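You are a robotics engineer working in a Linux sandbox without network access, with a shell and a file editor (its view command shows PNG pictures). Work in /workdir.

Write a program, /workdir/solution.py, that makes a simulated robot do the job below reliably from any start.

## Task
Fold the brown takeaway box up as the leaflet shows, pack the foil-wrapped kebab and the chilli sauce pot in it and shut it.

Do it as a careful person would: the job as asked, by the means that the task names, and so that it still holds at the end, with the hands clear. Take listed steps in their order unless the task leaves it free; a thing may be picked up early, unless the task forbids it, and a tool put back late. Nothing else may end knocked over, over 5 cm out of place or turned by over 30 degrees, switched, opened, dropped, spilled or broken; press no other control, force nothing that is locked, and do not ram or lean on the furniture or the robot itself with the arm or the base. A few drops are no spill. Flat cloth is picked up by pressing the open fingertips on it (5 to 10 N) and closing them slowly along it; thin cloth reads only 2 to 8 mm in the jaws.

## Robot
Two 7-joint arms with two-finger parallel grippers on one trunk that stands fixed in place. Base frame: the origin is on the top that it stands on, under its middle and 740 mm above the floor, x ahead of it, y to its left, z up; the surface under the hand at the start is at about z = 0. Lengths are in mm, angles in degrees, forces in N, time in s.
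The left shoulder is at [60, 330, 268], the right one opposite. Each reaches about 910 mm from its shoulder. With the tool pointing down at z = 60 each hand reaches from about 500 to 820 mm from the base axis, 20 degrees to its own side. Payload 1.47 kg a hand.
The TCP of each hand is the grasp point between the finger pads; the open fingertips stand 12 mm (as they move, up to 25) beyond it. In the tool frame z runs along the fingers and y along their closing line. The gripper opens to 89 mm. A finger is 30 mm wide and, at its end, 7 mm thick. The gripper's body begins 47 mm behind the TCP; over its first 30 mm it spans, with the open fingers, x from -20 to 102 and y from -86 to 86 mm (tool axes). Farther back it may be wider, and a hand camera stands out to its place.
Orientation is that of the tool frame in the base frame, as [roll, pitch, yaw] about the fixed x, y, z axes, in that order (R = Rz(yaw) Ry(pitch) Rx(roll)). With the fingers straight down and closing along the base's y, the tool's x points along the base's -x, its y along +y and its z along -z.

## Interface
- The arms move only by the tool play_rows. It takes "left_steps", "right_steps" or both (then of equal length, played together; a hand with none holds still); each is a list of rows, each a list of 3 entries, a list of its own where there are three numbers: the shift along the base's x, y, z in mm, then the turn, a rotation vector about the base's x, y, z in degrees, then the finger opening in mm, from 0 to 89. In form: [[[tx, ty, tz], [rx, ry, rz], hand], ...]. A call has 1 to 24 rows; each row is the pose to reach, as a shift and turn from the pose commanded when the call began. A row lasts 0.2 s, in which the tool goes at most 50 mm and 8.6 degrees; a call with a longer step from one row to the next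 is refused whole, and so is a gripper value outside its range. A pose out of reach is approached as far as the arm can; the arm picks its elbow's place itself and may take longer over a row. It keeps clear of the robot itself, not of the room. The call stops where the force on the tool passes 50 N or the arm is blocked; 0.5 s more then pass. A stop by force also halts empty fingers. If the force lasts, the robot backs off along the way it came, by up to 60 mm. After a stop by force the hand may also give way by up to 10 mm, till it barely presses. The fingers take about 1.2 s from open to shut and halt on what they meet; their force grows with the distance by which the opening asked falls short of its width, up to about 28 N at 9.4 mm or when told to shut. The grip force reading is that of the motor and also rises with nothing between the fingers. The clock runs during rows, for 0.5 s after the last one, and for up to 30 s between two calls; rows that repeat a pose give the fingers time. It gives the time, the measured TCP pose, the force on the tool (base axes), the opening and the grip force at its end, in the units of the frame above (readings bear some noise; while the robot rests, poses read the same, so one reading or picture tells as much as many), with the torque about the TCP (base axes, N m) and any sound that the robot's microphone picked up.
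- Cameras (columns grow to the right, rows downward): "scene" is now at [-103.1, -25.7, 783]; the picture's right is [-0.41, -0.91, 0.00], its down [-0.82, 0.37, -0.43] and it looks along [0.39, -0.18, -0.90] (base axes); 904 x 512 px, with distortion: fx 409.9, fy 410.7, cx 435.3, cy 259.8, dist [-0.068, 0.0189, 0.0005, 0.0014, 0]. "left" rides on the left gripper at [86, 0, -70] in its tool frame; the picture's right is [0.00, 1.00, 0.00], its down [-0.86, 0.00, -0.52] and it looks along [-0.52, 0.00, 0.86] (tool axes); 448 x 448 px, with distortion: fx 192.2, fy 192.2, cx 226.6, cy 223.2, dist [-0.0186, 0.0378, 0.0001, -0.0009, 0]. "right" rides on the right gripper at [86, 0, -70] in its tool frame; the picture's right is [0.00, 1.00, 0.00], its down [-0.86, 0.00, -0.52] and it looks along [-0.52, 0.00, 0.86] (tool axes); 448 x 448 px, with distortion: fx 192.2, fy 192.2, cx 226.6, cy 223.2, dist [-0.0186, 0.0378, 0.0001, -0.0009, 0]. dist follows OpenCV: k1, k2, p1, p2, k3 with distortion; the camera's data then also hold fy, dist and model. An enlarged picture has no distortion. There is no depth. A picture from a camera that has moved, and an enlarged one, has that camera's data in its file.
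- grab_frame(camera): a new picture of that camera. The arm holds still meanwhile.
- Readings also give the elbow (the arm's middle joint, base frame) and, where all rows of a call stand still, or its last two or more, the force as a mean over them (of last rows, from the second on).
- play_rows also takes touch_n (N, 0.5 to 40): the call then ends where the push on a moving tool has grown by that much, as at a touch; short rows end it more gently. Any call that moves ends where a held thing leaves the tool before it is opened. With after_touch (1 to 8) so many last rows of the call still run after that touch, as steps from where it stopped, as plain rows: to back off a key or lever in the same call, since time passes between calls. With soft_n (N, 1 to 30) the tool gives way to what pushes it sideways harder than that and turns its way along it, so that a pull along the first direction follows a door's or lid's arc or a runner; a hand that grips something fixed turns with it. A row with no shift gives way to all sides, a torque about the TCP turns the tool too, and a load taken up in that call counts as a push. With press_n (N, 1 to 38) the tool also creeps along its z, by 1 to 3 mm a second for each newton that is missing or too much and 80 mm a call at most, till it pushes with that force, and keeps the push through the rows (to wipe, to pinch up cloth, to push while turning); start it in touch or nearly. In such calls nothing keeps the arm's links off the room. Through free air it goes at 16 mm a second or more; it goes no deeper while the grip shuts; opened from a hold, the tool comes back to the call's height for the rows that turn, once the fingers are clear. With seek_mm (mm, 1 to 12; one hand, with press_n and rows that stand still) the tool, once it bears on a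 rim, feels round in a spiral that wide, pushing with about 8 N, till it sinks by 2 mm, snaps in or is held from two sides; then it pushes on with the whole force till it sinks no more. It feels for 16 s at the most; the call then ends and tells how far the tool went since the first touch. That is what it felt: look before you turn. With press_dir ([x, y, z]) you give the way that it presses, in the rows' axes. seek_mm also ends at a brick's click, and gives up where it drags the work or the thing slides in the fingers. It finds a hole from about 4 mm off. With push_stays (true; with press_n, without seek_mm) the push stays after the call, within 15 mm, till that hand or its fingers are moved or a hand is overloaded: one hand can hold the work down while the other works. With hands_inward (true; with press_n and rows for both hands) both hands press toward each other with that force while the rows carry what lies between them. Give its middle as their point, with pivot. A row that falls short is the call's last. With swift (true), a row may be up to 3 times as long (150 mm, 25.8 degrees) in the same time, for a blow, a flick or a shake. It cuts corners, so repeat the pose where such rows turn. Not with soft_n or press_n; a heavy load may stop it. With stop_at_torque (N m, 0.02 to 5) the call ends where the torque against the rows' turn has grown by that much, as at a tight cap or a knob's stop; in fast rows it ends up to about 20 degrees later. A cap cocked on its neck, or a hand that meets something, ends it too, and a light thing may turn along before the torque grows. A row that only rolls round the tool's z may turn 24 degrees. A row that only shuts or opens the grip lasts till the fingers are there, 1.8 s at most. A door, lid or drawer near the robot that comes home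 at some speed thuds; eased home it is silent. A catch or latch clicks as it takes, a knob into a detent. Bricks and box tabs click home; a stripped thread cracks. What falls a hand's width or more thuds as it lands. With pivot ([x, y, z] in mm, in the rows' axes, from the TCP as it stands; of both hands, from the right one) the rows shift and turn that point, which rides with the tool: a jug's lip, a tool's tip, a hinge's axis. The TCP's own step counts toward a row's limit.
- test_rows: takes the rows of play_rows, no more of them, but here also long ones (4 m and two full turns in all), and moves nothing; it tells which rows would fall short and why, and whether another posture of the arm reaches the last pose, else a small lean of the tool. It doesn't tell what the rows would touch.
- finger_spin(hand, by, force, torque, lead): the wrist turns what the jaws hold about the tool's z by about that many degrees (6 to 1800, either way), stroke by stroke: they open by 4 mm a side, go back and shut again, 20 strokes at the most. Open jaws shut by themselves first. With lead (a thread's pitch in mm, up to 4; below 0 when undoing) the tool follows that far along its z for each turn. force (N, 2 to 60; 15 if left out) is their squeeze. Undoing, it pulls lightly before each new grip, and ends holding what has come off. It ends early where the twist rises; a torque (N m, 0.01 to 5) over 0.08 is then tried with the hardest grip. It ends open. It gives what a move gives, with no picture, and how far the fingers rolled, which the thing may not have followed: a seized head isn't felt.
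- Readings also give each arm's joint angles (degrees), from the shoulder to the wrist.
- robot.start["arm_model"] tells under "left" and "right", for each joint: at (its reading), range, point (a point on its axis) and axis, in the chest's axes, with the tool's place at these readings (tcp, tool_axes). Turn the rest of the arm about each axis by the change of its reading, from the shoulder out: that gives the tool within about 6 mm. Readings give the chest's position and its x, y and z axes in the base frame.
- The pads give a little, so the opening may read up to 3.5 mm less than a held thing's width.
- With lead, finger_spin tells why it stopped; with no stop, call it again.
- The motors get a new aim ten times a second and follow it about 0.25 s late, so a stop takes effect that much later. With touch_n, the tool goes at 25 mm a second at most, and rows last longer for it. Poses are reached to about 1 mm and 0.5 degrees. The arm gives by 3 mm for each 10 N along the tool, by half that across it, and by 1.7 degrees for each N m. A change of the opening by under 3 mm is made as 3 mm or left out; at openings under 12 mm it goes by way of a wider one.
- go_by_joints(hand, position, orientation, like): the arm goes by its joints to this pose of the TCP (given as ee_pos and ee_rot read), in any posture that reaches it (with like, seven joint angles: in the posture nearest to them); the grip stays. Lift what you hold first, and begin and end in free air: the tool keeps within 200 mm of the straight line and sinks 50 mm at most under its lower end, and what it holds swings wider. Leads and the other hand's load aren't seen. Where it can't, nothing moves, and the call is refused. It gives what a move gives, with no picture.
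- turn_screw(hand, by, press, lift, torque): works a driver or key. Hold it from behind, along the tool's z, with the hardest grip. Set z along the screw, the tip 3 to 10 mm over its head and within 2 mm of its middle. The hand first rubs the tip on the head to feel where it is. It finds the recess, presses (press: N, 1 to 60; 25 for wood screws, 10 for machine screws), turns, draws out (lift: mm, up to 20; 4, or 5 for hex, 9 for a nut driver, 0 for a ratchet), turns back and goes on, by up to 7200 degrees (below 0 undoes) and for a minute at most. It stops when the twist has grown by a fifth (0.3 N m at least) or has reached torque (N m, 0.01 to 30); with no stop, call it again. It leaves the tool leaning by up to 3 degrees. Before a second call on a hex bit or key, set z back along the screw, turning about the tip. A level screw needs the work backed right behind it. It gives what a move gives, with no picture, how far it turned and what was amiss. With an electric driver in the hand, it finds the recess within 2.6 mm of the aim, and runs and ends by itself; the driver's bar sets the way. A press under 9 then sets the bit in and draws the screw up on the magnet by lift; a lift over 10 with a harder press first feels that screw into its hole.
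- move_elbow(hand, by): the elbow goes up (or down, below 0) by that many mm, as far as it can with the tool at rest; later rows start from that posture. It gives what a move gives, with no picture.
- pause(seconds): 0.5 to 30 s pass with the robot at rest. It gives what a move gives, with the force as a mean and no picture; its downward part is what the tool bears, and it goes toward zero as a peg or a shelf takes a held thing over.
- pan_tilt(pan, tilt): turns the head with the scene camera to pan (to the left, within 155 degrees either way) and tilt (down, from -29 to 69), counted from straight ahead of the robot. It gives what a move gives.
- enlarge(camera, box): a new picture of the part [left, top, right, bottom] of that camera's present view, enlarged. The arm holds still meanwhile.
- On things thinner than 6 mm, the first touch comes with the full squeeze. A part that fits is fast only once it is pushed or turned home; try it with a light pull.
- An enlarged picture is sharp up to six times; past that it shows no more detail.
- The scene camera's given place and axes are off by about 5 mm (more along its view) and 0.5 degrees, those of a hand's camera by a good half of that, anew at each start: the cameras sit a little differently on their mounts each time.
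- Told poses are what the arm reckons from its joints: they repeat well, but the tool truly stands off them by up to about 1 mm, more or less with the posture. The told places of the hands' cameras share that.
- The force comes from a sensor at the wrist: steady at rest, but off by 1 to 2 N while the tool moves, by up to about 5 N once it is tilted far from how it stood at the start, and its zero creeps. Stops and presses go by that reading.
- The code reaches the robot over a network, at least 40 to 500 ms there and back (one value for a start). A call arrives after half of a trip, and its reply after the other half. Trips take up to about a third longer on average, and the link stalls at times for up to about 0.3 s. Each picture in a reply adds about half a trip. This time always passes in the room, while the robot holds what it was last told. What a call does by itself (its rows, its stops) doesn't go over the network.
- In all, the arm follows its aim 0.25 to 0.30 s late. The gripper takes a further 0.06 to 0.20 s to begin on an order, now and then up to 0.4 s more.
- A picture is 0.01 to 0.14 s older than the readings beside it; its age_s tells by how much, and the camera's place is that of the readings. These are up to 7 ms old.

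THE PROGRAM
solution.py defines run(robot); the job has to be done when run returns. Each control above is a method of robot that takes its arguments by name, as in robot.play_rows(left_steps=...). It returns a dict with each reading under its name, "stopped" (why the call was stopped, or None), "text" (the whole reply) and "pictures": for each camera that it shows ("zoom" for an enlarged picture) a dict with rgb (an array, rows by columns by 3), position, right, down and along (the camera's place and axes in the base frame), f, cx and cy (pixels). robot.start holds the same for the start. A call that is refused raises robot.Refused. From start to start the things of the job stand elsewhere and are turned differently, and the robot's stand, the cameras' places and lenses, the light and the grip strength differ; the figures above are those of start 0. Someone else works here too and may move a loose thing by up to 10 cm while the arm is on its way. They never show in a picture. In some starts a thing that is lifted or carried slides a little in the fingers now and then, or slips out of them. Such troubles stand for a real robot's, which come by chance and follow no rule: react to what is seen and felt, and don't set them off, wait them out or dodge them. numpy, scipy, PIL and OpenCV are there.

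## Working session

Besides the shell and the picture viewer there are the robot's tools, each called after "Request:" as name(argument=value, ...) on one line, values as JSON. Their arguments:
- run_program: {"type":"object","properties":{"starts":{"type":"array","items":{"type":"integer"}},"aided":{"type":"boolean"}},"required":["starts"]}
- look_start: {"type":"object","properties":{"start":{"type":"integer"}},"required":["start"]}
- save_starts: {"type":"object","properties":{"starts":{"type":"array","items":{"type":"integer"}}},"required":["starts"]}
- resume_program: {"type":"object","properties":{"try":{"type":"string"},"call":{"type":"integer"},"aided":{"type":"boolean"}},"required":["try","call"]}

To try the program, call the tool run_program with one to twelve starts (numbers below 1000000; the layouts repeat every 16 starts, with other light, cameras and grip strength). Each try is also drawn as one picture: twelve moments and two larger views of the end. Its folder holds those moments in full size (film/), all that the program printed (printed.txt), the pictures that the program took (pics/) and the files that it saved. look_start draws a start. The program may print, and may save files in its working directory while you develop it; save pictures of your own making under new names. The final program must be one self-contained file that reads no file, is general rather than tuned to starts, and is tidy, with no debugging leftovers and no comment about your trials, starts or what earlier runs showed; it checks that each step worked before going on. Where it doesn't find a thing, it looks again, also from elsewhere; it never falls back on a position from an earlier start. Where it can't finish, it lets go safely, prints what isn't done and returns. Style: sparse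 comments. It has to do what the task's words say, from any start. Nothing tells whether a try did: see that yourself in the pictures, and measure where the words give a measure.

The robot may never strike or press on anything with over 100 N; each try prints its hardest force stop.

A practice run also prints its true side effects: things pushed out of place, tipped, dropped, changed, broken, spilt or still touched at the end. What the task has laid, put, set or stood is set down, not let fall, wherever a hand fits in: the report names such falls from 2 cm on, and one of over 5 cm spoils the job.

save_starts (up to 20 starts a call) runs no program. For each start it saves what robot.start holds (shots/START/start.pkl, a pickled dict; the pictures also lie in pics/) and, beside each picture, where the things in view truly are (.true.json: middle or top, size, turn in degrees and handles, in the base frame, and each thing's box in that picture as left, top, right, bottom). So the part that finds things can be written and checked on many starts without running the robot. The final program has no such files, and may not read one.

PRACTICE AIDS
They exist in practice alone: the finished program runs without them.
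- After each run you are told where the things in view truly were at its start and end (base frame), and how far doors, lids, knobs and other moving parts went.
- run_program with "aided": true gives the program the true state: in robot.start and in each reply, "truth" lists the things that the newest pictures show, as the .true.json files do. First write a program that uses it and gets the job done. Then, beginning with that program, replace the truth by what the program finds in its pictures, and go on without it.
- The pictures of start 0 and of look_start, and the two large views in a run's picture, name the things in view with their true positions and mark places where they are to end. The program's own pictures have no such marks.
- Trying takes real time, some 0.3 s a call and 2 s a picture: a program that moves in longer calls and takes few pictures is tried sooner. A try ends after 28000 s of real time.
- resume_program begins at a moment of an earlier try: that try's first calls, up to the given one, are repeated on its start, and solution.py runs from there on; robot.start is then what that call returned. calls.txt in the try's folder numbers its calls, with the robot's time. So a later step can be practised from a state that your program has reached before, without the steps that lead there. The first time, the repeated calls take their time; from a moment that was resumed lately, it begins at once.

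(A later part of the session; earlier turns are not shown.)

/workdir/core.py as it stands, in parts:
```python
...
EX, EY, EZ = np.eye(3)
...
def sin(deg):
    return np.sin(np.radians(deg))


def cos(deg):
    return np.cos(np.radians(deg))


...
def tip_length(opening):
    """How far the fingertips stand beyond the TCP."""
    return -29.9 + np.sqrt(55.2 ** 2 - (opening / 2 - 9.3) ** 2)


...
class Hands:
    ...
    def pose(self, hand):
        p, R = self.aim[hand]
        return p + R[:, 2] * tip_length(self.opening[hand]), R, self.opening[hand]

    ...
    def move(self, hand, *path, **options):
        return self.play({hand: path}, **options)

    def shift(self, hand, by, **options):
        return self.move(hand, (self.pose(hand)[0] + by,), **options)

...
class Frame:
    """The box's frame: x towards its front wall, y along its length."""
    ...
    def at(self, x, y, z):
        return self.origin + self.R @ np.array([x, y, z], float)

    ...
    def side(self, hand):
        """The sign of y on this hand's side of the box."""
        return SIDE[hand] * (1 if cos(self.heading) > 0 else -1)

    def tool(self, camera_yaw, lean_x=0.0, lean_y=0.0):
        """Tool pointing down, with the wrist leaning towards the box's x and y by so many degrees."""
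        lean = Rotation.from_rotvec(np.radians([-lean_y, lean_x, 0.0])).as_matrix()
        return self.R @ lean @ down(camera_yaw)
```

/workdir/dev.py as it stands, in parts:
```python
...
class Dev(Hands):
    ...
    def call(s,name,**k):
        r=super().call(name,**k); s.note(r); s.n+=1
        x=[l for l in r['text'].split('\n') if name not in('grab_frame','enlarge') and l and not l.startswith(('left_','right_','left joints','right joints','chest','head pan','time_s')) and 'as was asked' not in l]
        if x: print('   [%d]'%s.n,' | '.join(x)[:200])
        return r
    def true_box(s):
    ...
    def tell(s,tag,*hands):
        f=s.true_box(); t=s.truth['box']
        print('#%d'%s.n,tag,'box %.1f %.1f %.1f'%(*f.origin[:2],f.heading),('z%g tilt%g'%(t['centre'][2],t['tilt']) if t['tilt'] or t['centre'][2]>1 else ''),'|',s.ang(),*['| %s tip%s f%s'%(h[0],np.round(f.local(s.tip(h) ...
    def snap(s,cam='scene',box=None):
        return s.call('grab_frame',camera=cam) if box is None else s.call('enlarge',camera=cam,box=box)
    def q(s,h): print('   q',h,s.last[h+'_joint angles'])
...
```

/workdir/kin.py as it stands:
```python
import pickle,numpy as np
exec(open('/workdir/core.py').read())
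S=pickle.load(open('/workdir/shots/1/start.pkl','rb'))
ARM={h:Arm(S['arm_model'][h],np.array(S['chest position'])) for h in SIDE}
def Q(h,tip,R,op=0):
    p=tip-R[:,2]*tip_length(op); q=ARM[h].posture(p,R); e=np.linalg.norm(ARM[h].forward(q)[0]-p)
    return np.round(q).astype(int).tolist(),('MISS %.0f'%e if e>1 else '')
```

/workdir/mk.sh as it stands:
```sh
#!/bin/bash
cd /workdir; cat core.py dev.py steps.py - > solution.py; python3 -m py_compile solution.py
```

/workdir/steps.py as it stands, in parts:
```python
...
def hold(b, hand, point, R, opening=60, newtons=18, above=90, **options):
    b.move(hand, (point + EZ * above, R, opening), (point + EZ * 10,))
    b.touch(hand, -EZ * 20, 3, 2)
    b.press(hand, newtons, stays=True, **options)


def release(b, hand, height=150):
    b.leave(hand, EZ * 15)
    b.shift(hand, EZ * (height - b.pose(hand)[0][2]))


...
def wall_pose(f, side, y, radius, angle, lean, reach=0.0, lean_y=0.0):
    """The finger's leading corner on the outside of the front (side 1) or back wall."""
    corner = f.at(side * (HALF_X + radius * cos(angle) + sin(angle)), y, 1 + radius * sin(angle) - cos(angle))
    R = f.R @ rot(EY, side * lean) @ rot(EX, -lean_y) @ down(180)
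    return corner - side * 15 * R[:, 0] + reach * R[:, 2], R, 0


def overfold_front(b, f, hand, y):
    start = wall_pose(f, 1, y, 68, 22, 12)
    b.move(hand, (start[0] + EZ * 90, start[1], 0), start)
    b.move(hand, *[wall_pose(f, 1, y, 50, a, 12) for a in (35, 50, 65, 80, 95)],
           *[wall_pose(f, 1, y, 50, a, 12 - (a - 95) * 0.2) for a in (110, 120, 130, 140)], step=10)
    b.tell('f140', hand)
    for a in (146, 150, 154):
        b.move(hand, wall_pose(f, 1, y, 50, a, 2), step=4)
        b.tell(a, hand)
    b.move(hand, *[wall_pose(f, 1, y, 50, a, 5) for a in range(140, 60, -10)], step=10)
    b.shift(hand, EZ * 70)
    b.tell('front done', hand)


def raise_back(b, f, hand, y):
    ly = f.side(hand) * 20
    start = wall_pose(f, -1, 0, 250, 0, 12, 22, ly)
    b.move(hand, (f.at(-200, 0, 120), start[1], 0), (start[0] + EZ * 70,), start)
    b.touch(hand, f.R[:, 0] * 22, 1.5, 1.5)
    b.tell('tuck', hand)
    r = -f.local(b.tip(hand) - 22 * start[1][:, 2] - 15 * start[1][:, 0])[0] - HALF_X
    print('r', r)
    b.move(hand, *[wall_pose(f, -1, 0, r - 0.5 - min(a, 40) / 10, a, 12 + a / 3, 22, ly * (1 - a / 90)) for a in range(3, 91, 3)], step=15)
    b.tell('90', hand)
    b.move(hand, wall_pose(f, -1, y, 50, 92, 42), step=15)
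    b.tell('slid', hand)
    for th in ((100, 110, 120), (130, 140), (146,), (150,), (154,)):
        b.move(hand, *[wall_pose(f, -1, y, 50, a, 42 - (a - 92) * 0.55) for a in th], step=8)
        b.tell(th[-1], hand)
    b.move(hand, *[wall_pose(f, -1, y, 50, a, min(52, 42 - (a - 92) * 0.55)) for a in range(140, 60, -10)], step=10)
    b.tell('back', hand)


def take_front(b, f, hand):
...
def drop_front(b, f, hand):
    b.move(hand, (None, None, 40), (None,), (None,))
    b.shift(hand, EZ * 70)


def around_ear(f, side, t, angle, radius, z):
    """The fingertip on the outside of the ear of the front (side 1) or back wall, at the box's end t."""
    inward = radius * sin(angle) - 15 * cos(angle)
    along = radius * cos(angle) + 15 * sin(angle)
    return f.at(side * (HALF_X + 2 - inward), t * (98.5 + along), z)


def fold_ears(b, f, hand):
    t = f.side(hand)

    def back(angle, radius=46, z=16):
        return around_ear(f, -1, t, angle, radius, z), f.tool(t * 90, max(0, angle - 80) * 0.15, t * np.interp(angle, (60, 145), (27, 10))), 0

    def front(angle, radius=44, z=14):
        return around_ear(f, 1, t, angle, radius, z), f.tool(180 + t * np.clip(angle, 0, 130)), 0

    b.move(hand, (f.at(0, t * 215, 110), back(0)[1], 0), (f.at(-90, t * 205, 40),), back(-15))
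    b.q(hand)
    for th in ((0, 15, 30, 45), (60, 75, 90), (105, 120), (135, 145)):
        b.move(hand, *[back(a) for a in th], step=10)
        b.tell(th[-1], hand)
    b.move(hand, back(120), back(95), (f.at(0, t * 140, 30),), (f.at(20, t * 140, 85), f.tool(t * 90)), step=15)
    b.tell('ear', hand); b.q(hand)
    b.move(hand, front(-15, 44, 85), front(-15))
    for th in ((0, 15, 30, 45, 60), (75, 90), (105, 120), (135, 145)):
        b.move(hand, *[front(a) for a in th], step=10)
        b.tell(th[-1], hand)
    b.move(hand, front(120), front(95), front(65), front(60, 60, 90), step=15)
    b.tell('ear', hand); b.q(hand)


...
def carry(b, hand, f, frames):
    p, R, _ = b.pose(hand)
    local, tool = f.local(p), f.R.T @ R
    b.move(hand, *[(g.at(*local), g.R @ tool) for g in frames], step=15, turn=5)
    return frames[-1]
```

Request:
resume_program(try="023_start1", call=33, aided=true)

```text
start 1: the program ran to its end; ended at 196 s after 29 calls; force stops 0; side effects: tk box right inner is still touched; picture: runs/033_start1/film.png
truly, at the start (base frame, mm): brown takeaway box middle [207.0, 136.0, 1.0], turned 91.0 degrees; foil-wrapped kebab middle [280.0, -190.0, 15.0], turned 116.0 degrees; brown takeaway box inside top [203.0, 136.0, 2.0], turned 91.0 degrees; chilli sauce pot middle [213.0, 473.0, 14.0], turned -95.0 degrees; pickle pot middle [85.0, 490.0, 14.0], turned 90.0 degrees; brown takeaway box left front ear middle [302.0, 12.0, 1.0], turned to -0.0 degrees (shut 90.0, open 0.0); brown takeaway box front wall middle [300.0, 139.0, 1.0], turned to 0.0 degrees (shut 90.0, open 0.0); brown takeaway box left outer wall middle [210.0, 6.0, 1.0], turned to 0.0 degrees (shut 90.0, open 0.0); brown takeaway box left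 wall top middle [211.0, -27.0, 1.0], turned to 0.0 degrees (shut 90.0, open 0.0); garlic sauce pot middle [285.0, 490.0, 14.0], turned 90.0 degrees; brown takeaway box left inner wall middle [212.0, -59.0, 1.0], turned to 0.0 degrees (shut 90.0, open 0.0); brown takeaway box right front ear middle [295.0, 266.0, 1.0], turned to -0.0 degrees (shut 90.0, open 0.0); brown takeaway box right outer wall middle [203.0, 267.0, 1.0], turned to 0.0 degrees (shut 90.0, open 0.0); brown takeaway box left back ear middle [118.0, 7.0, 1.0], turned to 0.0 degrees (shut 90.0, open 0.0); brown takeaway box back wall middle [113.0, 134.0, 1.0], turned to -0.0 degrees (shut 90.0, open 0.0); brown takeaway box right wall top middle [203.0, 300.0, 1.0], turned to 0.0 degrees (shut 90.0, open 0.0)
truly, at the end (base frame, mm): brown takeaway box middle [292.0, 9.0, 1.0], turned -90.0 degrees; foil-wrapped kebab middle [292.0, -340.0, 15.0], turned -90.0 degrees; brown takeaway box inside top [296.0, 9.0, 2.0], turned -90.0 degrees; chilli sauce pot middle [213.0, 473.0, 14.0], turned -95.0 degrees; brown takeaway box right inner wall middle [294.0, -186.0, 1.0], turned to 0.2 degrees (shut 90.0, open 0.0); brown takeaway box right wall top middle [293.0, -154.0, 1.0], turned to -0.2 degrees (shut 90.0, open 0.0); brown takeaway box back wall middle [361.0, 9.0, 31.0], turned to 80.5 degrees (shut 90.0, open 0.0); brown takeaway box right outer wall middle [293.0, -122.0, 1.0], turned to -0.0 degrees (shut 90.0, open 0.0); brown takeaway box lid middle [375.0, 9.0, 122.0], turned to 0.6 degrees (shut 90.0, open 0.0); brown takeaway box right back ear middle [362.0, -117.0, 29.0], turned to -1.1 degrees (shut 90.0, open 0.0); brown takeaway box right front ear middle [207.0, -118.0, 18.0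], turned to -0.0 degrees (shut 90.0, open 0.0); brown takeaway box right lid wing middle [376.0, -106.0, 124.0], turned to 0.1 degrees (shut 90.0, open 0.0); brown takeaway box tuck flap middle [389.0, 9.0, 210.0], turned to 0.9 degrees (shut 90.0, open 0.0); brown takeaway box left back ear middle [360.0, 136.0, 29.0], turned to -1.1 degrees (shut 90.0, open 0.0); brown takeaway box left lid wing middle [375.0, 125.0, 124.0], turned to 0.2 degrees (shut 90.0, open 0.0); brown takeaway box left outer wall middle [292.0, 140.0, 1.0], turned to 0.0 degrees (shut 90.0, open 0.0)
truly, parts that move: brown takeaway box left front ear turns from 90 (shut) to 0 (open) degrees: -0 at the start, -0 to -0 on the way, -0 at the end; brown takeaway box front wall turns from 90 (shut) to 0 (open) degrees: 0 at the start, 0 to 69.5 on the way, 37.5 at the end; brown takeaway box left outer wall turns from 90 (shut) to 0 (open) degrees: 0 at the start, 0 to 0.2 on the way, 0 at the end; brown takeaway box left wall top turns from 90 (shut) to 0 (open) degrees: 0 at the start, 0 to 0 on the way, -0 at the end; brown takeaway box left inner wall turns from 90 (shut) to 0 (open) degrees: 0 at the start, 0 to 0 on the way, -0 at the end; brown takeaway box right front ear turns from 90 (shut) to 0 (open) degrees: -0 at the start, -0 to -0 on the way, -0 at the end; brown takeaway box right outer wall turns from 90 (shut) to 0 (open) degrees: 0 at the start, -1.6 to 0.1 on the way, -0 at the end; brown takeaway box left back ear turns from 90 (shut) to 0 (open) degrees: 0 at the start, -3.8 to 0.3 on the way, -1.1 at the end
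#11 slid box 292.6 8.7 -179.7  | back=89 front=38 | l tip[-75.9, 30.3, 44.6] f[-2.5, -0.2, -0.3]
#12 top 144 wait 0 n 1 box 292.6 8.7 -179.7  | back=140 front=38 | l tip[-38.3, 31.3, 31.4] f[-2.6, 0.8, 2.2]
#13 rest box 292.6 8.9 -179.8  | back=62 | l tip[-101.4, 30.0, 34.6] f[-0.6, 0.4, -0.3]
#14 later box 292.6 8.9 -179.8  | back=62
#18 top 144 wait 0 n 4 box 292.7 9.0 -179.9  | back=140 front=38 Lbackear=-2 Rbackear=-2 | l tip[-38.5, 30.9, 31.3] f[-3.1, 0.4, 0.9]
#19 rest box 292.6 8.9 -179.8  | back=75 | l tip[-102.1, 30.4, 34.9] f[-0.9, 0.3, -0.4]
#20 later box 292.6 8.9 -179.8  | back=75
#22 top 144 wait 10 n 1 box 292.7 9.0 -179.9  | back=141 front=38 Lbackear=-4 Rbackear=-4 | l tip[-37.8, 30.6, 31.0] f[-1.7, 0.7, 1.2]
#23 rest box 292.6 8.9 -179.8  | back=80 | l tip[-101.8, 30.8, 35.2] f[-1.0, 0.7, -0.5]
#24 later box 292.6 8.9 -179.8  | back=80
#26 top 144 wait 30 n 1 box 292.3 8.7 -179.6  | back=140 front=38 Lbackear=-4 Rbackear=-4 | l tip[-38.3, 30.7, 31.2] f[-1.2, 0.2, 1.2]
#27 rest box 292.4 8.9 -179.8  | back=80 | l tip[-102.2, 30.7, 35.2] f[-1.0, 0.6, -0.1]
#28 later box 292.4 8.9 -179.8  | back=80
```

```bash
cd /workdir
python3 - <<'EOF'
s=open('/workdir/steps.py').read()
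s=s.replace('''    b.tell('f140', hand)
    for a in (146, 150, 154):
        b.move(hand, wall_pose(f, 1, y, 50, a, 2), step=4)
        b.tell(a, hand)
''','''    b.move(hand, wall_pose(f, 1, y, 50, 153, 2), step=3)
    b.call("pause", seconds=14)
    b.tell('front', hand)
''')
s=s.replace('''    b.tell('slid', hand)
    for th in ((100, 110, 120), (130, 140), (146,), (150,), (154,)):
        b.move(hand, *[wall_pose(f, -1, y, 50, a, 42 - (a - 92) * 0.55) for a in th], step=8)
        b.tell(th[-1], hand)
''','''    b.move(hand, *[wall_pose(f, -1, y, 50, a, 42 - (a - 92) * 0.55) for a in (100, 110, 120, 130, 140, 146, 150, 153, 156)], step=8)
    b.call("pause", seconds=14)
    b.tell('back', hand)
''')
s=s.replace('''    b.q(hand)
    for th in ((0, 15, 30, 45), (60, 75, 90), (105, 120), (135, 145)):
        b.move(hand, *[back(a) for a in th], step=10)
        b.tell(th[-1], hand)
    b.move(hand, back(120), back(95), (f.at(0, t * 140, 30),), (f.at(20, t * 140, 85), f.tool(t * 90)), step=15)
    b.tell('ear', hand); b.q(hand)
''','''    b.move(hand, *[back(a) for a in range(0, 151, 15)], back(156), step=10)
    b.call("pause", seconds=12)
    b.tell('back ear', hand)
    b.move(hand, back(135), back(110), back(80), (f.at(0, t * 140, 30),), (f.at(20, t * 140, 85), f.tool(t * 90)), step=15)
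    b.tell('ear', hand)
''')
s=s.replace('''    for th in ((0, 15, 30, 45, 60), (75, 90), (105, 120), (135, 145)):
        b.move(hand, *[front(a) for a in th], step=10)
        b.tell(th[-1], hand)
    b.move(hand, front(120), front(95), front(65), front(60, 60, 90), step=15)
    b.tell('ear', hand); b.q(hand)
''','''    b.move(hand, *[front(a) for a in range(0, 136, 15)], front(145), step=10)
    b.call("pause", seconds=12)
    b.tell('front ear', hand)
    b.move(hand, front(120), front(95), front(65), front(60, 60, 90), step=15)
    b.tell('ear', hand)
''')
open('/workdir/steps.py','w').write(s)
EOF
./mk.sh <<'EOF'
def run(robot):
    b=Dev(robot); f=b.true_box(); L=hand='left'; R=far='right'; s=f.side(hand)
    b.opening[hand]=0; b.opening[far]=85
    t=f.side(far)
    hold(b,far,f.at(0,t*203,0),f.tool(t*90,0,t*14),88,26,soft_n=2)
    b.move(hand,(None,None,30),(None,),(None,))
    b.move(hand,(b.pose(hand)[0]+f.R@[22,0,0],None,50),(b.pose(hand)[0]+f.R@[35,0,60],))
    f=b.true_box()
    overfold_front(b,f,hand,t*45)
    f=b.true_box()
    raise_back(b,f,hand,t*45)
    f=b.true_box()
    b.move(L,(f.at(-130,-20,60),),(f.at(-140,-230,120),),(f.at(0,-200,120),f.tool(-90)))
    take_front(b,f,L)
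    release(b,R,110)
    f=carry(b,L,b.true_box(),[Frame(345,70,180)])
    b.tell('moved',L)
    fold_ears(b,f,R)
    f=carry(b,L,f,[Frame(345,20,180)])
    take_front(b,f,R)
    drop_front(b,f,L)
    b.shift(L,np.array([40,60,0.]))
    f=carry(b,R,f,[Frame(345,-30,180)])
    fold_ears(b,f,L)
    b.tell('end',R)
    b.snap()
EOF
```

```text
(no output)
```

Request:
resume_program(try="023_start1", call=33, aided=true)

```text
start 1: the program ran to its end; ended at 286 s after 54 calls; force stops 0; side effects: tk box front is still touched; picture: runs/034_start1/film.png
truly, at the start (base frame, mm): brown takeaway box middle [207.0, 136.0, 1.0], turned 91.0 degrees; foil-wrapped kebab middle [280.0, -190.0, 15.0], turned 116.0 degrees; brown takeaway box inside top [203.0, 136.0, 2.0], turned 91.0 degrees; chilli sauce pot middle [213.0, 473.0, 14.0], turned -95.0 degrees; pickle pot middle [85.0, 490.0, 14.0], turned 90.0 degrees; brown takeaway box left front ear middle [302.0, 12.0, 1.0], turned to -0.0 degrees (shut 90.0, open 0.0); brown takeaway box front wall middle [300.0, 139.0, 1.0], turned to 0.0 degrees (shut 90.0, open 0.0); brown takeaway box left outer wall middle [210.0, 6.0, 1.0], turned to 0.0 degrees (shut 90.0, open 0.0); brown takeaway box left wall top middle [211.0, -27.0, 1.0], turned to 0.0 degrees (shut 90.0, open 0.0); garlic sauce pot middle [285.0, 490.0, 14.0], turned 90.0 degrees; brown takeaway box left inner wall middle [212.0, -59.0, 1.0], turned to 0.0 degrees (shut 90.0, open 0.0); brown takeaway box right front ear middle [295.0, 266.0, 1.0], turned to -0.0 degrees (shut 90.0, open 0.0); brown takeaway box right outer wall middle [203.0, 267.0, 1.0], turned to 0.0 degrees (shut 90.0, open 0.0); brown takeaway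 box left back ear middle [118.0, 7.0, 1.0], turned to 0.0 degrees (shut 90.0, open 0.0); brown takeaway box back wall middle [113.0, 134.0, 1.0], turned to -0.0 degrees (shut 90.0, open 0.0); brown takeaway box right wall top middle [203.0, 300.0, 1.0], turned to 0.0 degrees (shut 90.0, open 0.0)
truly, at the end (base frame, mm): brown takeaway box middle [345.0, -30.0, 2.0], turned -90.0 degrees; foil-wrapped kebab middle [292.0, -340.0, 15.0], turned -90.0 degrees; brown takeaway box inside top [349.0, -30.0, 3.0], turned -90.0 degrees; chilli sauce pot middle [213.0, 473.0, 14.0], turned -95.0 degrees; brown takeaway box right front ear middle [310.0, -129.0, 31.0], turned to 89.5 degrees (shut 90.0, open 0.0); brown takeaway box front wall middle [281.0, -30.0, 32.0], turned to 89.0 degrees (shut 90.0, open 0.0); brown takeaway box left front ear middle [309.0, 68.0, 31.0], turned to 91.5 degrees (shut 90.0, open 0.0); brown takeaway box right outer wall middle [346.0, -161.0, 2.0], turned to 0.5 degrees (shut 90.0, open 0.0); brown takeaway box left outer wall middle [344.0, 101.0, 2.0], turned to 0.4 degrees (shut 90.0, open 0.0); brown takeaway box left wall top middle [344.0, 134.0, 2.0], turned to -0.0 degrees (shut 90.0, open 0.0); brown takeaway box right back ear middle [394.0, -128.0, 38.0], turned to 89.2 degrees (shut 90.0, open 0.0); brown takeaway box left lid wing middle [438.0, 74.0, 123.0], turned to 62.6 degrees (shut 90.0, open 0.0); brown takeaway box left inner wall middle [344.0, 166.0, 2.0], turned to -0.0 degrees (shut 90.0, open 0.0); brown takeaway box right wall top middle [346.0, -193.0, 2.0], turned to 1.0 degrees (shut 90.0, open 0.0); brown takeaway box left back ear middle [429.0, 95.0, 23.0], turned to -21.8 degrees (shut 90.0, open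 0.0); brown takeaway box back wall middle [420.0, -29.0, 29.0], turned to 67.7 degrees (shut 90.0, open 0.0)
truly, parts that move: brown takeaway box left front ear turns from 90 (shut) to 0 (open) degrees: -0 at the start, -23.7 to 153.3 on the way, 91.5 at the end; brown takeaway box front wall turns from 90 (shut) to 0 (open) degrees: 0 at the start, 0 to 150.5 on the way, 89 at the end; brown takeaway box left outer wall turns from 90 (shut) to 0 (open) degrees: 0 at the start, 0 to 0.7 on the way, 0.4 at the end; brown takeaway box left wall top turns from 90 (shut) to 0 (open) degrees: 0 at the start, 0 to 0 on the way, -0 at the end; brown takeaway box left inner wall turns from 90 (shut) to 0 (open) degrees: 0 at the start, 0 to 0 on the way, -0 at the end; brown takeaway box right front ear turns from 90 (shut) to 0 (open) degrees: -0 at the start, -23.7 to 151 on the way, 89.5 at the end; brown takeaway box right outer wall turns from 90 (shut) to 0 (open) degrees: 0 at the start, -1.5 to 0.6 on the way, 0.5 at the end; brown takeaway box left back ear turns from 90 (shut) to 0 (open) degrees: 0 at the start, -48.3 to 0.4 on the way, -21.8 at the end
l tip[-313.7, 6.7, -23.7] f[-0.8, -0.2, 0.1]
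r 239.5732423206768
#15 90 box 293.7 9.0 -179.9  | back=85 front=90 lid=10 Rfrontear=-11 tuckflap=3 | l tip[-62.5, 0.1, 210.4] f[-1.3, 0.5, -0.4]
#18 back box 293.4 9.0 -179.8  | back=150 front=90 Lbackear=-23 Rbackear=-23 Rfrontear=-11 | l tip[-36.6, 46.3, 23.4] f[-3.5, 0.4, 3.1]
#19 back box 293.4 9.0 -179.8  | back=89 front=90 Lbackear=-10 Rbackear=-10 Rfrontear=-11 | l tip[-92.6, 45.2, 36.2] f[-0.6, 0.6, -0.4]
#23 took box 293.6 9.0 -179.8  | back=89 front=90 Lbackear=-10 Lfrontear=-11 Rbackear=-10 Rfrontear=-11 | l tip[64.0, -62.0, 36.0] f[0.4, -0.1, 0.1]
   [24] stopped in row 2 (right hand): the held thing left the tool; the commanded pose is now the measured one
#27 moved box 344.7 70.3 -179.6  | back=88 front=90 Lbackear=-10 Lfrontear=-11 Rfrontear=-11 | l tip[63.5, -62.5, 35.7] f[-0.1, 0.1, 0.5]
#31 back ear box 344.6 70.0 -179.8 z2 tilt0 | back=66 front=90 Lfrontear=-11 Rbackear=150 Rfrontear=-11 Rlidwing=64 | r tip[-33.4, 62.7, 16.2] f[0.5, 0.1, 0.0]
#32 ear box 344.6 70.0 -179.8 z2 tilt0 | back=66 front=90 Lfrontear=-11 Rbackear=90 Rfrontear=-11 Rlidwing=64 | r tip[19.9, 140.5, 85.1] f[0.1, 0.1, 0.3]
#35 front ear box 344.2 70.0 -180.0 z2 tilt0 | back=66 front=90 Lfrontear=-11 Rbackear=90 Rfrontear=150 Rlidwing=64 | r tip[26.7, 71.1, 13.6] f[-0.7, 0.3, 0.1]
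#36 ear box 344.4 70.0 -179.8 z2 tilt0 | back=66 front=90 Lfrontear=-11 Rbackear=90 Rfrontear=90 Rlidwing=64 | r tip[20.5, 141.7, 90.6] f[0.1, 0.3, -0.2]
#40 took box 345.4 20.0 -179.8 z2 tilt0 | back=66 front=90 Lbackear=-10 Lfrontear=-11 Rbackear=89 Rfrontear=90 | r tip[63.8, 62.1, 35.9] f[1.1, 1.1, 0.1]
#48 back ear box 345.4 -29.6 -179.7 z2 tilt1 | back=68 front=89 Lbackear=-22 Lfrontear=-10 Llidwing=63 Rbackear=89 Rfrontear=90 | l tip[-32.5, -61.6, 16.0] f[-0.1, -0.3, 0.4]
#49 ear box 345.4 -29.6 -179.7 z2 tilt1 | back=68 front=89 Lbackear=-22 Lfrontear=-10 Llidwing=63 Rbackear=89 Rfrontear=90 | l tip[19.2, -139.7, 85.1] f[-0.6, -0.3, -0.5]
#52 front ear box 344.8 -29.6 -179.5 z2 tilt1 | back=68 front=89 Lbackear=-22 Lfrontear=153 Llidwing=63 Rbackear=89 Rfrontear=90 | l tip[27.4, -70.8, 14.2] f[-0.7, -0.5, 0.3]
#53 ear box 345.4 -29.6 -179.7 z2 tilt1 | back=68 front=89 Lbackear=-22 Lfrontear=92 Llidwing=63 Rbackear=89 Rfrontear=90 | l tip[20.4, -140.9, 90.6] f[-0.4, -0.1, 0.0]
#53 end box 345.4 -29.6 -179.7 z2 tilt1 | back=68 front=89 Lbackear=-22 Lfrontear=92 Llidwing=63 Rbackear=89 Rfrontear=90 | r tip[64.0, 62.2, 36.1] f[0.1, -0.0, 0.3]
```

View /workdir/tmp/blank.png

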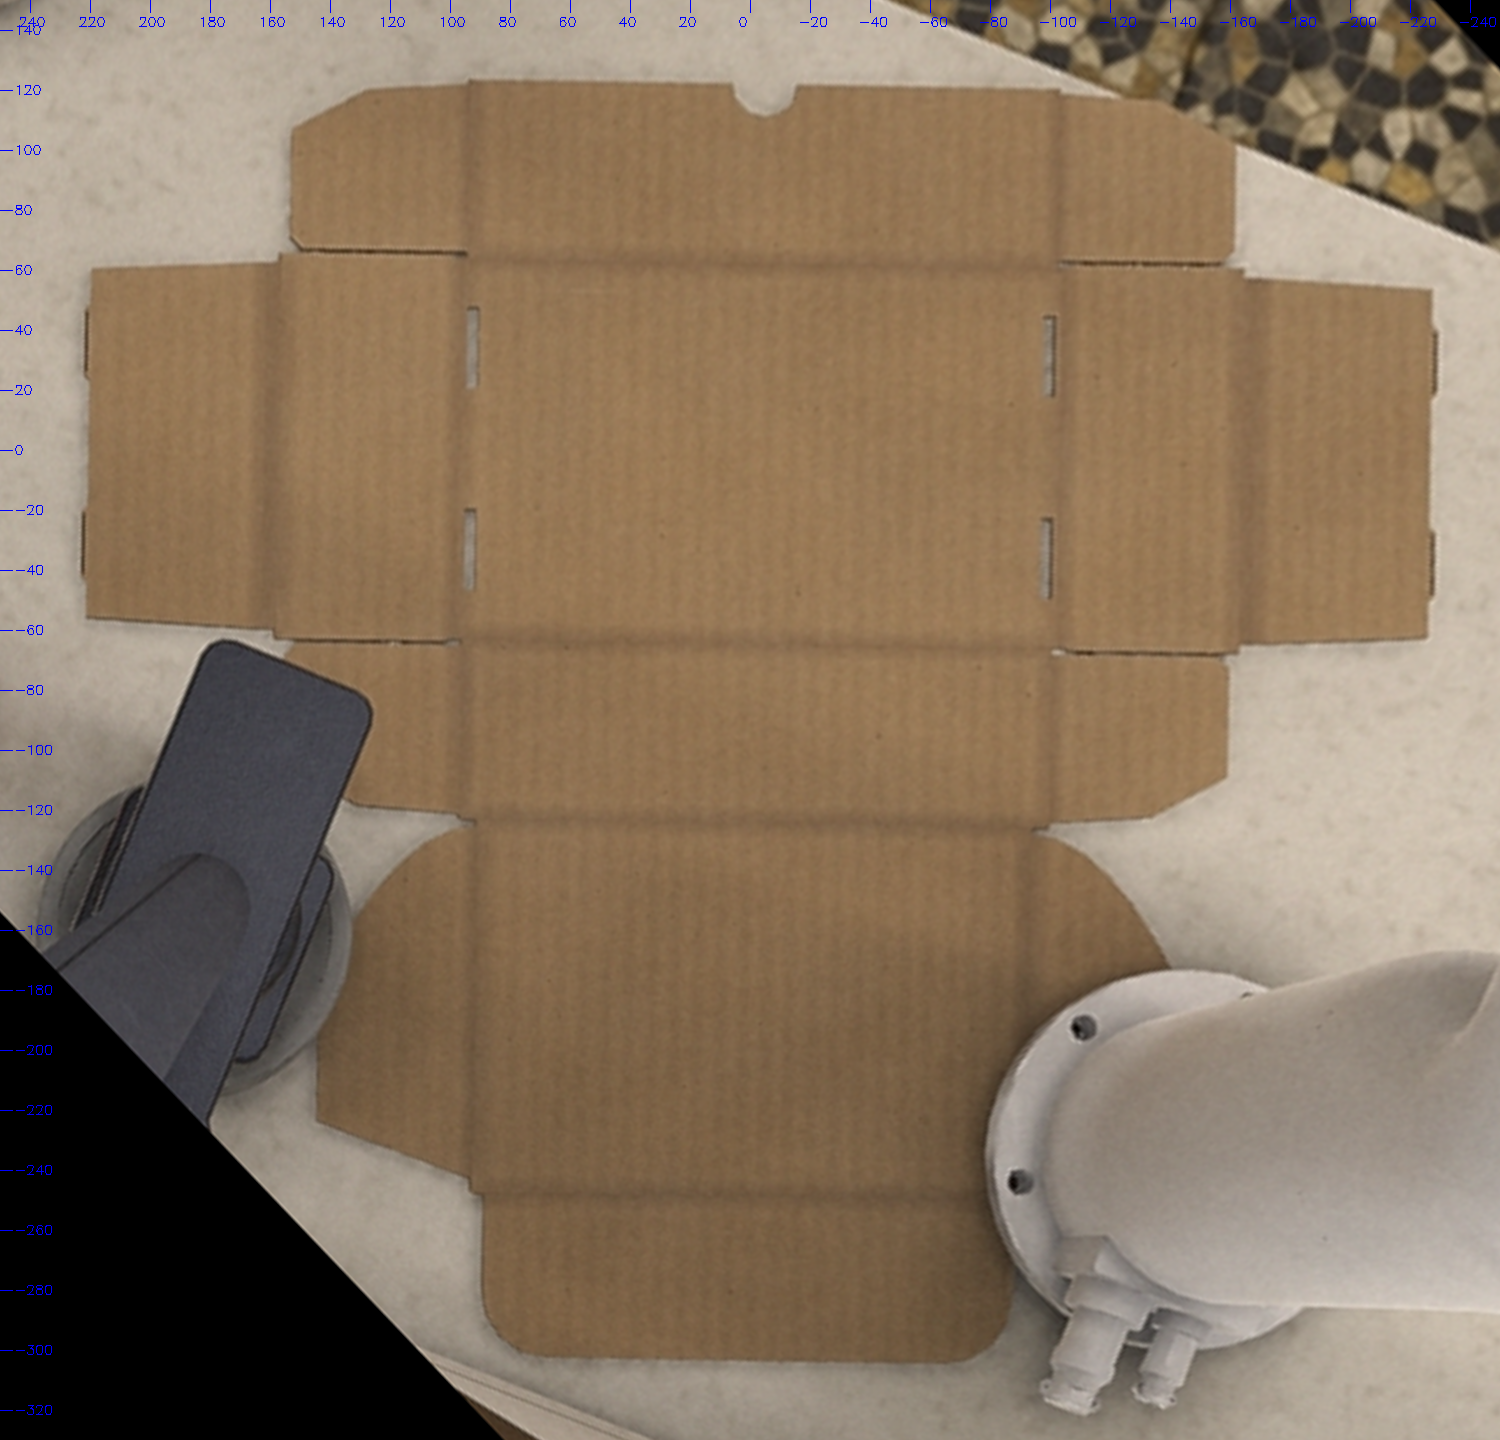

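View /workdir/runs/034_start1/film.png

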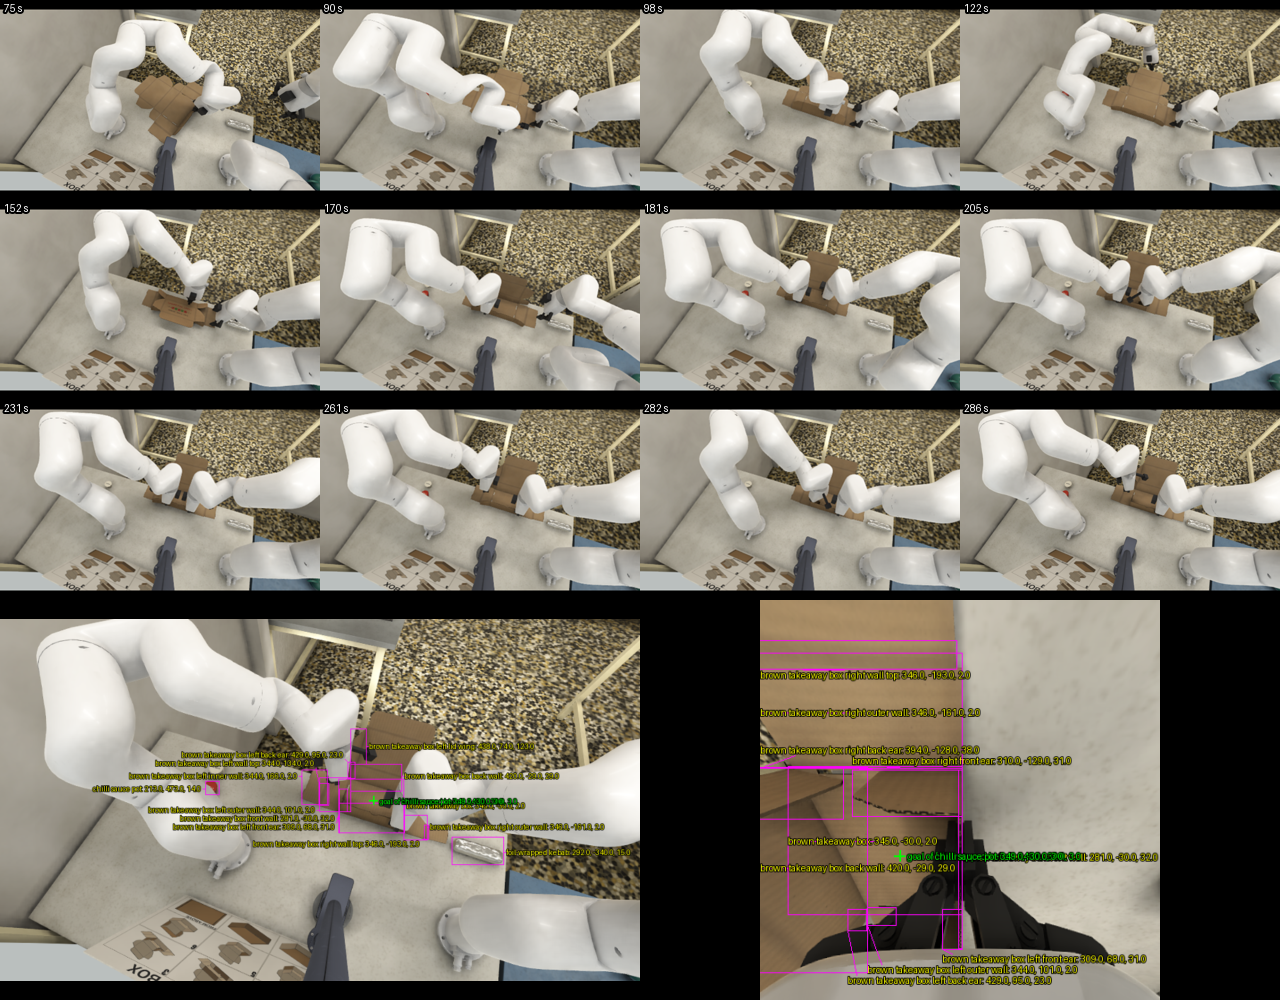

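```bash
cd /workdir && cat > coll.py <<'EOF'
# offline clearance of the gripper against the box's panels (box frame, heading 0)
exec(open('/workdir/kin.py').read())
exec(open('/workdir/steps.py').read())
from matplotlib.path import Path
EOF
python3 -c "import matplotlib" 2>&1; cat > coll.py <<'EOF'
# offline clearance of the gripper against the box's panels
exec(open('/workdir/kin.py').read())
exec(open('/workdir/steps.py').read())
def _loft(secs,step=4):
    P=[]
    for (z0,a0),(z1,a1) in zip(secs,secs[1:]):
        for k in np.linspace(0,1,int(abs(z1-z0)/step)+2):
            x0,x1,y0,y1,n=np.array(a0)*(1-k)+np.array(a1)*k; z=z0+(z1-z0)*k
            t=np.linspace(0,2*np.pi,int((x1-x0+y1-y0)*2/step)+8)
            c,s=np.cos(t),np.sin(t); r=(abs(c)**n+abs(s)**n)**(-1/n)
            P.append(np.c_[(x0+x1)/2+r*c*(x1-x0)/2,(y0+y1)/2+r*s*(y1-y0)/2,np.full_like(t,z)])
    return np.vstack(P)
_G={}
def gripper(op):
    op=round(op)
    if op not in _G:
        L=tip_length(op); h=op/2; k=52+34*op/89
        pad=_loft([(L,(-15,15,h,h+7,12)),(L-38,(-15,15,h,h+7,12))],2)
        rib=_loft([(L-9,(-8,8,h+6,h+13,8)),(L-30,(-10,10,h+6,h+16,8))],2)
        link=_loft([(L-30,(-12,12,h+2,h+18,8)),(-33,(-13,13,h*.6+4,k,8)),(-60,(-13,13,20,k,8)),(-77,(-13,13,20,55,8))])
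        m=np.array([1,-1,1])
        _G[op]={'pad':np.vstack([pad,pad*m]),'rib':np.vstack([rib,rib*m]),'link':np.vstack([link,link*m]),
          'body':_loft([(-47,(-20,20,-42,42,3)),(-77,(-24,24,-52,52,3)),(-115,(-37,37,-52,52,2.5)),(-160,(-45,45,-45,45,2)),(-240,(-45,45,-45,45,2))],6),
          'cam':_loft([(-55,(68,102,-22,22,8)),(-100,(30,108,-22,22,8)),(-120,(30,70,-22,22,8))],5)}
    return _G[op]
def panels(front=90,back=90,lid=0,tuck=0,wing=(0,0),fe=(0,0),be=(0,0),outer=(0,0),top=(0,0),inner=(0,0)):
    """index 0: t=-1, 1: t=+1.  name -> origin,u,v,polygon"""
    P={}
    def d(side,a): return np.array([side*cos(a),0,sin(a)])
    def rect(l,w): return [(0,-w),(l,-w),(l,w),(0,w)]
    EAR=[(3,0),(57,0),(57,35),(43,58.5),(7,58.5),(3,55)]
    WING=[(2,0),(6,12),(16,26),(31,39),(50,48),(75,54),(100,54),(119,0)]
    of=np.array([63.5,0,1.]); ob=np.array([-63.5,0,1.])
    P['front']=(of,d(1,front),EY,rect(59.5,98)); P['back']=(ob,d(-1,back),EY,rect(60,98))
    ol=ob+60*d(-1,back); P['lid']=(ol,d(-1,back+lid),EY,rect(123.5,93))
    P['tuck']=(ol+123.5*d(-1,back+lid),d(-1,back+lid+tuck),EY,[(0,-89),(40,-89),(55,-72),(55,72),(40,89),(0,89)])
    for i,t in enumerate((-1,1)):
        n='-+'[i]
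        P['fe'+n]=(of+t*98.5*EY,d(1,front),t*EY*cos(fe[i])+d(1,front+90)*sin(fe[i]),EAR)
        P['be'+n]=(ob+t*98.5*EY,d(-1,back),t*EY*cos(be[i])+d(-1,back+90)*sin(be[i]),EAR)
        P['wing'+n]=(ol+t*93*EY,d(-1,back+lid),t*EY*cos(wing[i])+d(-1,back+lid+90)*sin(wing[i]),WING)
        e=lambda a:np.array([0,t*cos(a),sin(a)])
        o=np.array([0,t*101,1.]); P['outer'+n]=(o,e(outer[i]),EX,rect(60,64))
        o=o+60*e(outer[i])+4.5*e(outer[i]+top[i]); P['inner'+n]=(o,e(outer[i]+top[i]+inner[i]),EX,[(0,-61),(59,-58),(59,58),(0,61)])
    return P
def _dist(W,o,u,v,poly):
    n=np.cross(u,v); q=np.c_[(W-o)@u,(W-o)@v]; h=(W-o)@n
    A=np.array(poly,float); B=np.roll(A,-1,0); E=B-A
    rel=q[:,None]-A; k=np.clip((rel*E).sum(2)/(E*E).sum(1),0,1)
    e=np.linalg.norm(rel-k[...,None]*E,axis=2).min(1)
    c=E[:,0]*rel[...,1]-E[:,1]*rel[...,0]; inside=(c>=0).all(1)|(c<=0).all(1)
    dist=np.where(inside,abs(h),np.hypot(e,h))
    near=inside&(abs(h)<2.5)
    if near.any() and (h[near].min()<0<h[near].max()): return -e[near].max()
    return dist.min()-0.9
def cloud(f,pose):
    tip,R,op=pose; p=np.asarray(tip)-R[:,2]*tip_length(op)
    return {k:(p+G@R.T-f.origin)@f.R for k,G in gripper(op).items()}
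def clear(f,pose,P,limit=9,floor=True):
    C=cloud(f,pose); out=[]
    for n,pan in P.items():
        r=[(_dist(W,*pan),k) for k,W in C.items()]
        out+=['%s/%s %.0f'%(n,k,x) for x,k in r if x<limit]
    if floor: out+=['floor/%s %.0f'%(k,W[:,2].min()) for k,W in C.items() if W[:,2].min()<limit]
    return ', '.join(out)
def apart(f,a,b):
    from scipy.spatial import cKDTree
    A=np.vstack(list(cloud(f,a).values())); B=np.vstack(list(cloud(f,b).values()))
    return round(cKDTree(A).query(B)[0].min())
EOF
cat > /tmp/a.py <<'EOF'
exec(open('/workdir/coll.py').read())
for hand,f in (('left',Frame(345,-30,180)),('right',Frame(295,70,180))):
  t=f.side(hand); i=(t+1)//2
  holder=(f.at(63.5,-t*62,36),f.tool(-t*90),0)
  for name,tool in (('camout',lambda a:f.tool(t*np.interp(a,(30,150),(90,30)),np.interp(a,(10,90),(0,22)),t*np.interp(a,(40,150),(28,10)))),
     ('camfront',lambda a:f.tool(t*np.interp(a,(0,150),(20,40)),np.interp(a,(10,90),(0,22)),t*np.interp(a,(40,150),(42,10)))),):
    print(hand,name)
    for a in (-20,0,15,30,45,60,90,120,156):
        pose=(around_ear(f,-1,t,a,48,16),tool(a),0)
        be=[0,0]; be[i]=a
        print(a,Q(hand,*pose),apart(f,pose,holder),clear(f,pose,panels(be=be,fe=(-10,-10)),12))
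EOF
python3 /tmp/a.py
```

```text
Traceback (most recent call last):
  File "<string>", line 1, in <module>
    import matplotlib
ModuleNotFoundError: No module named 'matplotlib'
left camout
-20 ([22, 13, 0, 140, 60, 30, 58], '') 214 be-/pad 5, be-/rib -12, be-/link -3, floor/pad 9
0 ([22, 10, 0, 143, 62, 30, 57], '') 215 be-/pad 9, be-/rib 0, be-/link -0, outer-/pad 12, floor/pad 9
15 ([24, 8, 0, 146, 65, 28, 54], '') 212 be-/pad 6, be-/rib 2, be-/link 1, outer-/pad 7, inner-/pad 8, floor/pad 9
30 ([27, 5, 0, 150, 76, 23, 46], '') 207 be-/pad 3, be-/rib 3, be-/link 2, outer-/pad 7, inner-/pad 8, floor/pad 8
45 ([32, 4, 0, 153, 89, 17, 44], '') 199 be-/pad 2, be-/rib 3, be-/link 4, outer-/pad 6, inner-/pad 11, floor/pad 8
60 ([39, 4, 0, 153, 105, 11, 41], '') 183 be-/pad 1, be-/rib 3, be-/link 5, outer-/pad 7, floor/pad 8
90 ([42, 7, 0, 144, 167, 1, -5], '') 145 fe-/link 12, be-/pad -17, be-/rib 5, be-/link 9, outer-/pad 6, floor/pad 8
120 ([52, 8, 0, 163, 26, -18, 160], '') 104 fe-/cam -0, be-/pad -19, be-/rib 6, be-/link 12, outer-/pad 8, floor/pad 9
156 ([36, 10, 0, 146, -84, 5, -90], '') 67 front/cam -0, fe-/cam -9, be-/pad -17, be-/rib 8, floor/pad 10
left camfront
-20 ([14, 16, 0, 139, 76, 42, 108], '') 210 be-/pad -14, be-/rib -8, be-/link -1, wing-/link 12, floor/pad 9
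0 ([14, 14, 0, 142, 76, 42, 106], '') 212 be-/pad -0, be-/rib 2, be-/link 1, outer-/pad 8, floor/pad 9
15 ([14, 12, 0, 146, 80, 41, 101], '') 210 be-/pad 0, be-/rib 4, be-/link 5, outer-/pad 6, inner-/pad 10, inner-/rib 12, floor/pad 8
30 ([17, 9, 0, 150, 89, 38, 91], '') 203 be-/pad 2, be-/rib 4, be-/link 8, outer-/pad 5, outer-/rib 11, inner-/pad 10, inner-/rib 11, floor/pad 7
45 ([21, 6, 0, 153, 99, 34, 82], '') 193 be-/pad 4, be-/rib 5, be-/link 11, outer-/pad 5, outer-/rib 11, floor/pad 6
60 ([2, 21, 0, 158, -67, -38, -138], '') 176 be-/pad 7, be-/rib 6, be-/link 12, outer-/pad 4, floor/pad 6
90 ([41, 4, 0, 151, -212, 12, 42], '') 141 fe-/cam 4, be-/pad 3, be-/rib 5, be-/link 11, outer-/pad 5, floor/pad 7
120 ([40, 10, 0, 140, -169, -1, -7], '') 108 fe-/cam -4, be-/pad -18, be-/rib 6, outer-/pad 7, floor/pad 9
156 ([36, 10, 0, 146, -84, 5, -100], '') 68 front/cam 3, fe-/cam -8, be-/pad -14, be-/rib 6, be-/link 10, floor/pad 9
right camout
-20 ([32, 9, 0, 146, 69, 25, 59], '') 214 be+/pad 5, be+/rib -12, be+/link -3, floor/pad 9
0 ([33, 7, 0, 149, 71, 25, 57], '') 215 be+/pad 9, be+/rib 0, be+/link -0, outer+/pad 12, floor/pad 9
15 ([35, 5, 0, 151, 75, 23, 54], '') 212 be+/pad 6, be+/rib 2, be+/link 1, outer+/pad 7, inner+/pad 8, floor/pad 9
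30 ([40, 3, 0, 154, 88, 18, 45], '') 207 be+/pad 3, be+/rib 3, be+/link 2, outer+/pad 7, inner+/pad 8, floor/pad 8
45 ([45, 2, 0, 155, 104, 12, 41], '') 199 be+/pad 2, be+/rib 3, be+/link 4, outer+/pad 6, inner+/pad 11, floor/pad 8
60 ([51, 3, 0, 152, 124, 6, 33], '') 183 be+/pad 1, be+/rib 3, be+/link 5, outer+/pad 7, floor/pad 8
90 ([44, 5, 0, 147, 207, 3, -42], '') 145 fe+/link 12, be+/pad -17, be+/rib 5, be+/link 9, outer+/pad 6, floor/pad 8
120 ([44, 6, 0, 149, -109, 5, -73], '') 104 fe+/cam -0, be+/pad -19, be+/rib 6, be+/link 12, outer+/pad 8, floor/pad 9
156 ([48, 9, 0, 147, -78, 10, -86], '') 67 front/cam -0, fe+/cam -9, be+/pad -17, be+/rib 8, floor/pad 10
right camfront
-20 ([24, 11, 0, 146, 86, 38, 105], '') 210 be+/pad -14, be+/rib -8, be+/link -1, wing+/link 12, floor/pad 9
0 ([24, 9, 0, 149, 87, 38, 104], '') 212 be+/pad -0, be+/rib 2, be+/link 1, outer+/pad 8, floor/pad 9
15 ([25, 7, 0, 152, 91, 37, 99], '') 210 be+/pad 0, be+/rib 4, be+/link 5, outer+/pad 6, inner+/pad 10, inner+/rib 12, floor/pad 8
30 ([28, 5, 0, 155, 102, 34, 88], '') 203 be+/pad 2, be+/rib 4, be+/link 8, outer+/pad 5, outer+/rib 11, inner+/pad 10, inner+/rib 11, floor/pad 7
45 ([8, 24, 0, 161, -65, -43, -135], '') 193 be+/pad 4, be+/rib 5, be+/link 11, outer+/pad 5, outer+/rib 11, floor/pad 6
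60 ([17, 19, 0, 167, -47, -43, -146], '') 176 be+/pad 7, be+/rib 6, be+/link 12, outer+/pad 4, floor/pad 6
90 ([49, 3, 0, 151, -187, 10, 25], '') 141 fe+/cam 4, be+/pad 3, be+/rib 5, be+/link 11, outer+/pad 5, floor/pad 7
120 ([45, 7, 0, 146, -134, 3, -38], '') 108 fe+/cam -4, be+/pad -18, be+/rib 6, outer+/pad 7, floor/pad 9
156 ([48, 9, 0, 147, -78, 10, -96], '') 68 front/cam 3, fe+/cam -8, be+/pad -14, be+/rib 6, be+/link 10, floor/pad 9
```

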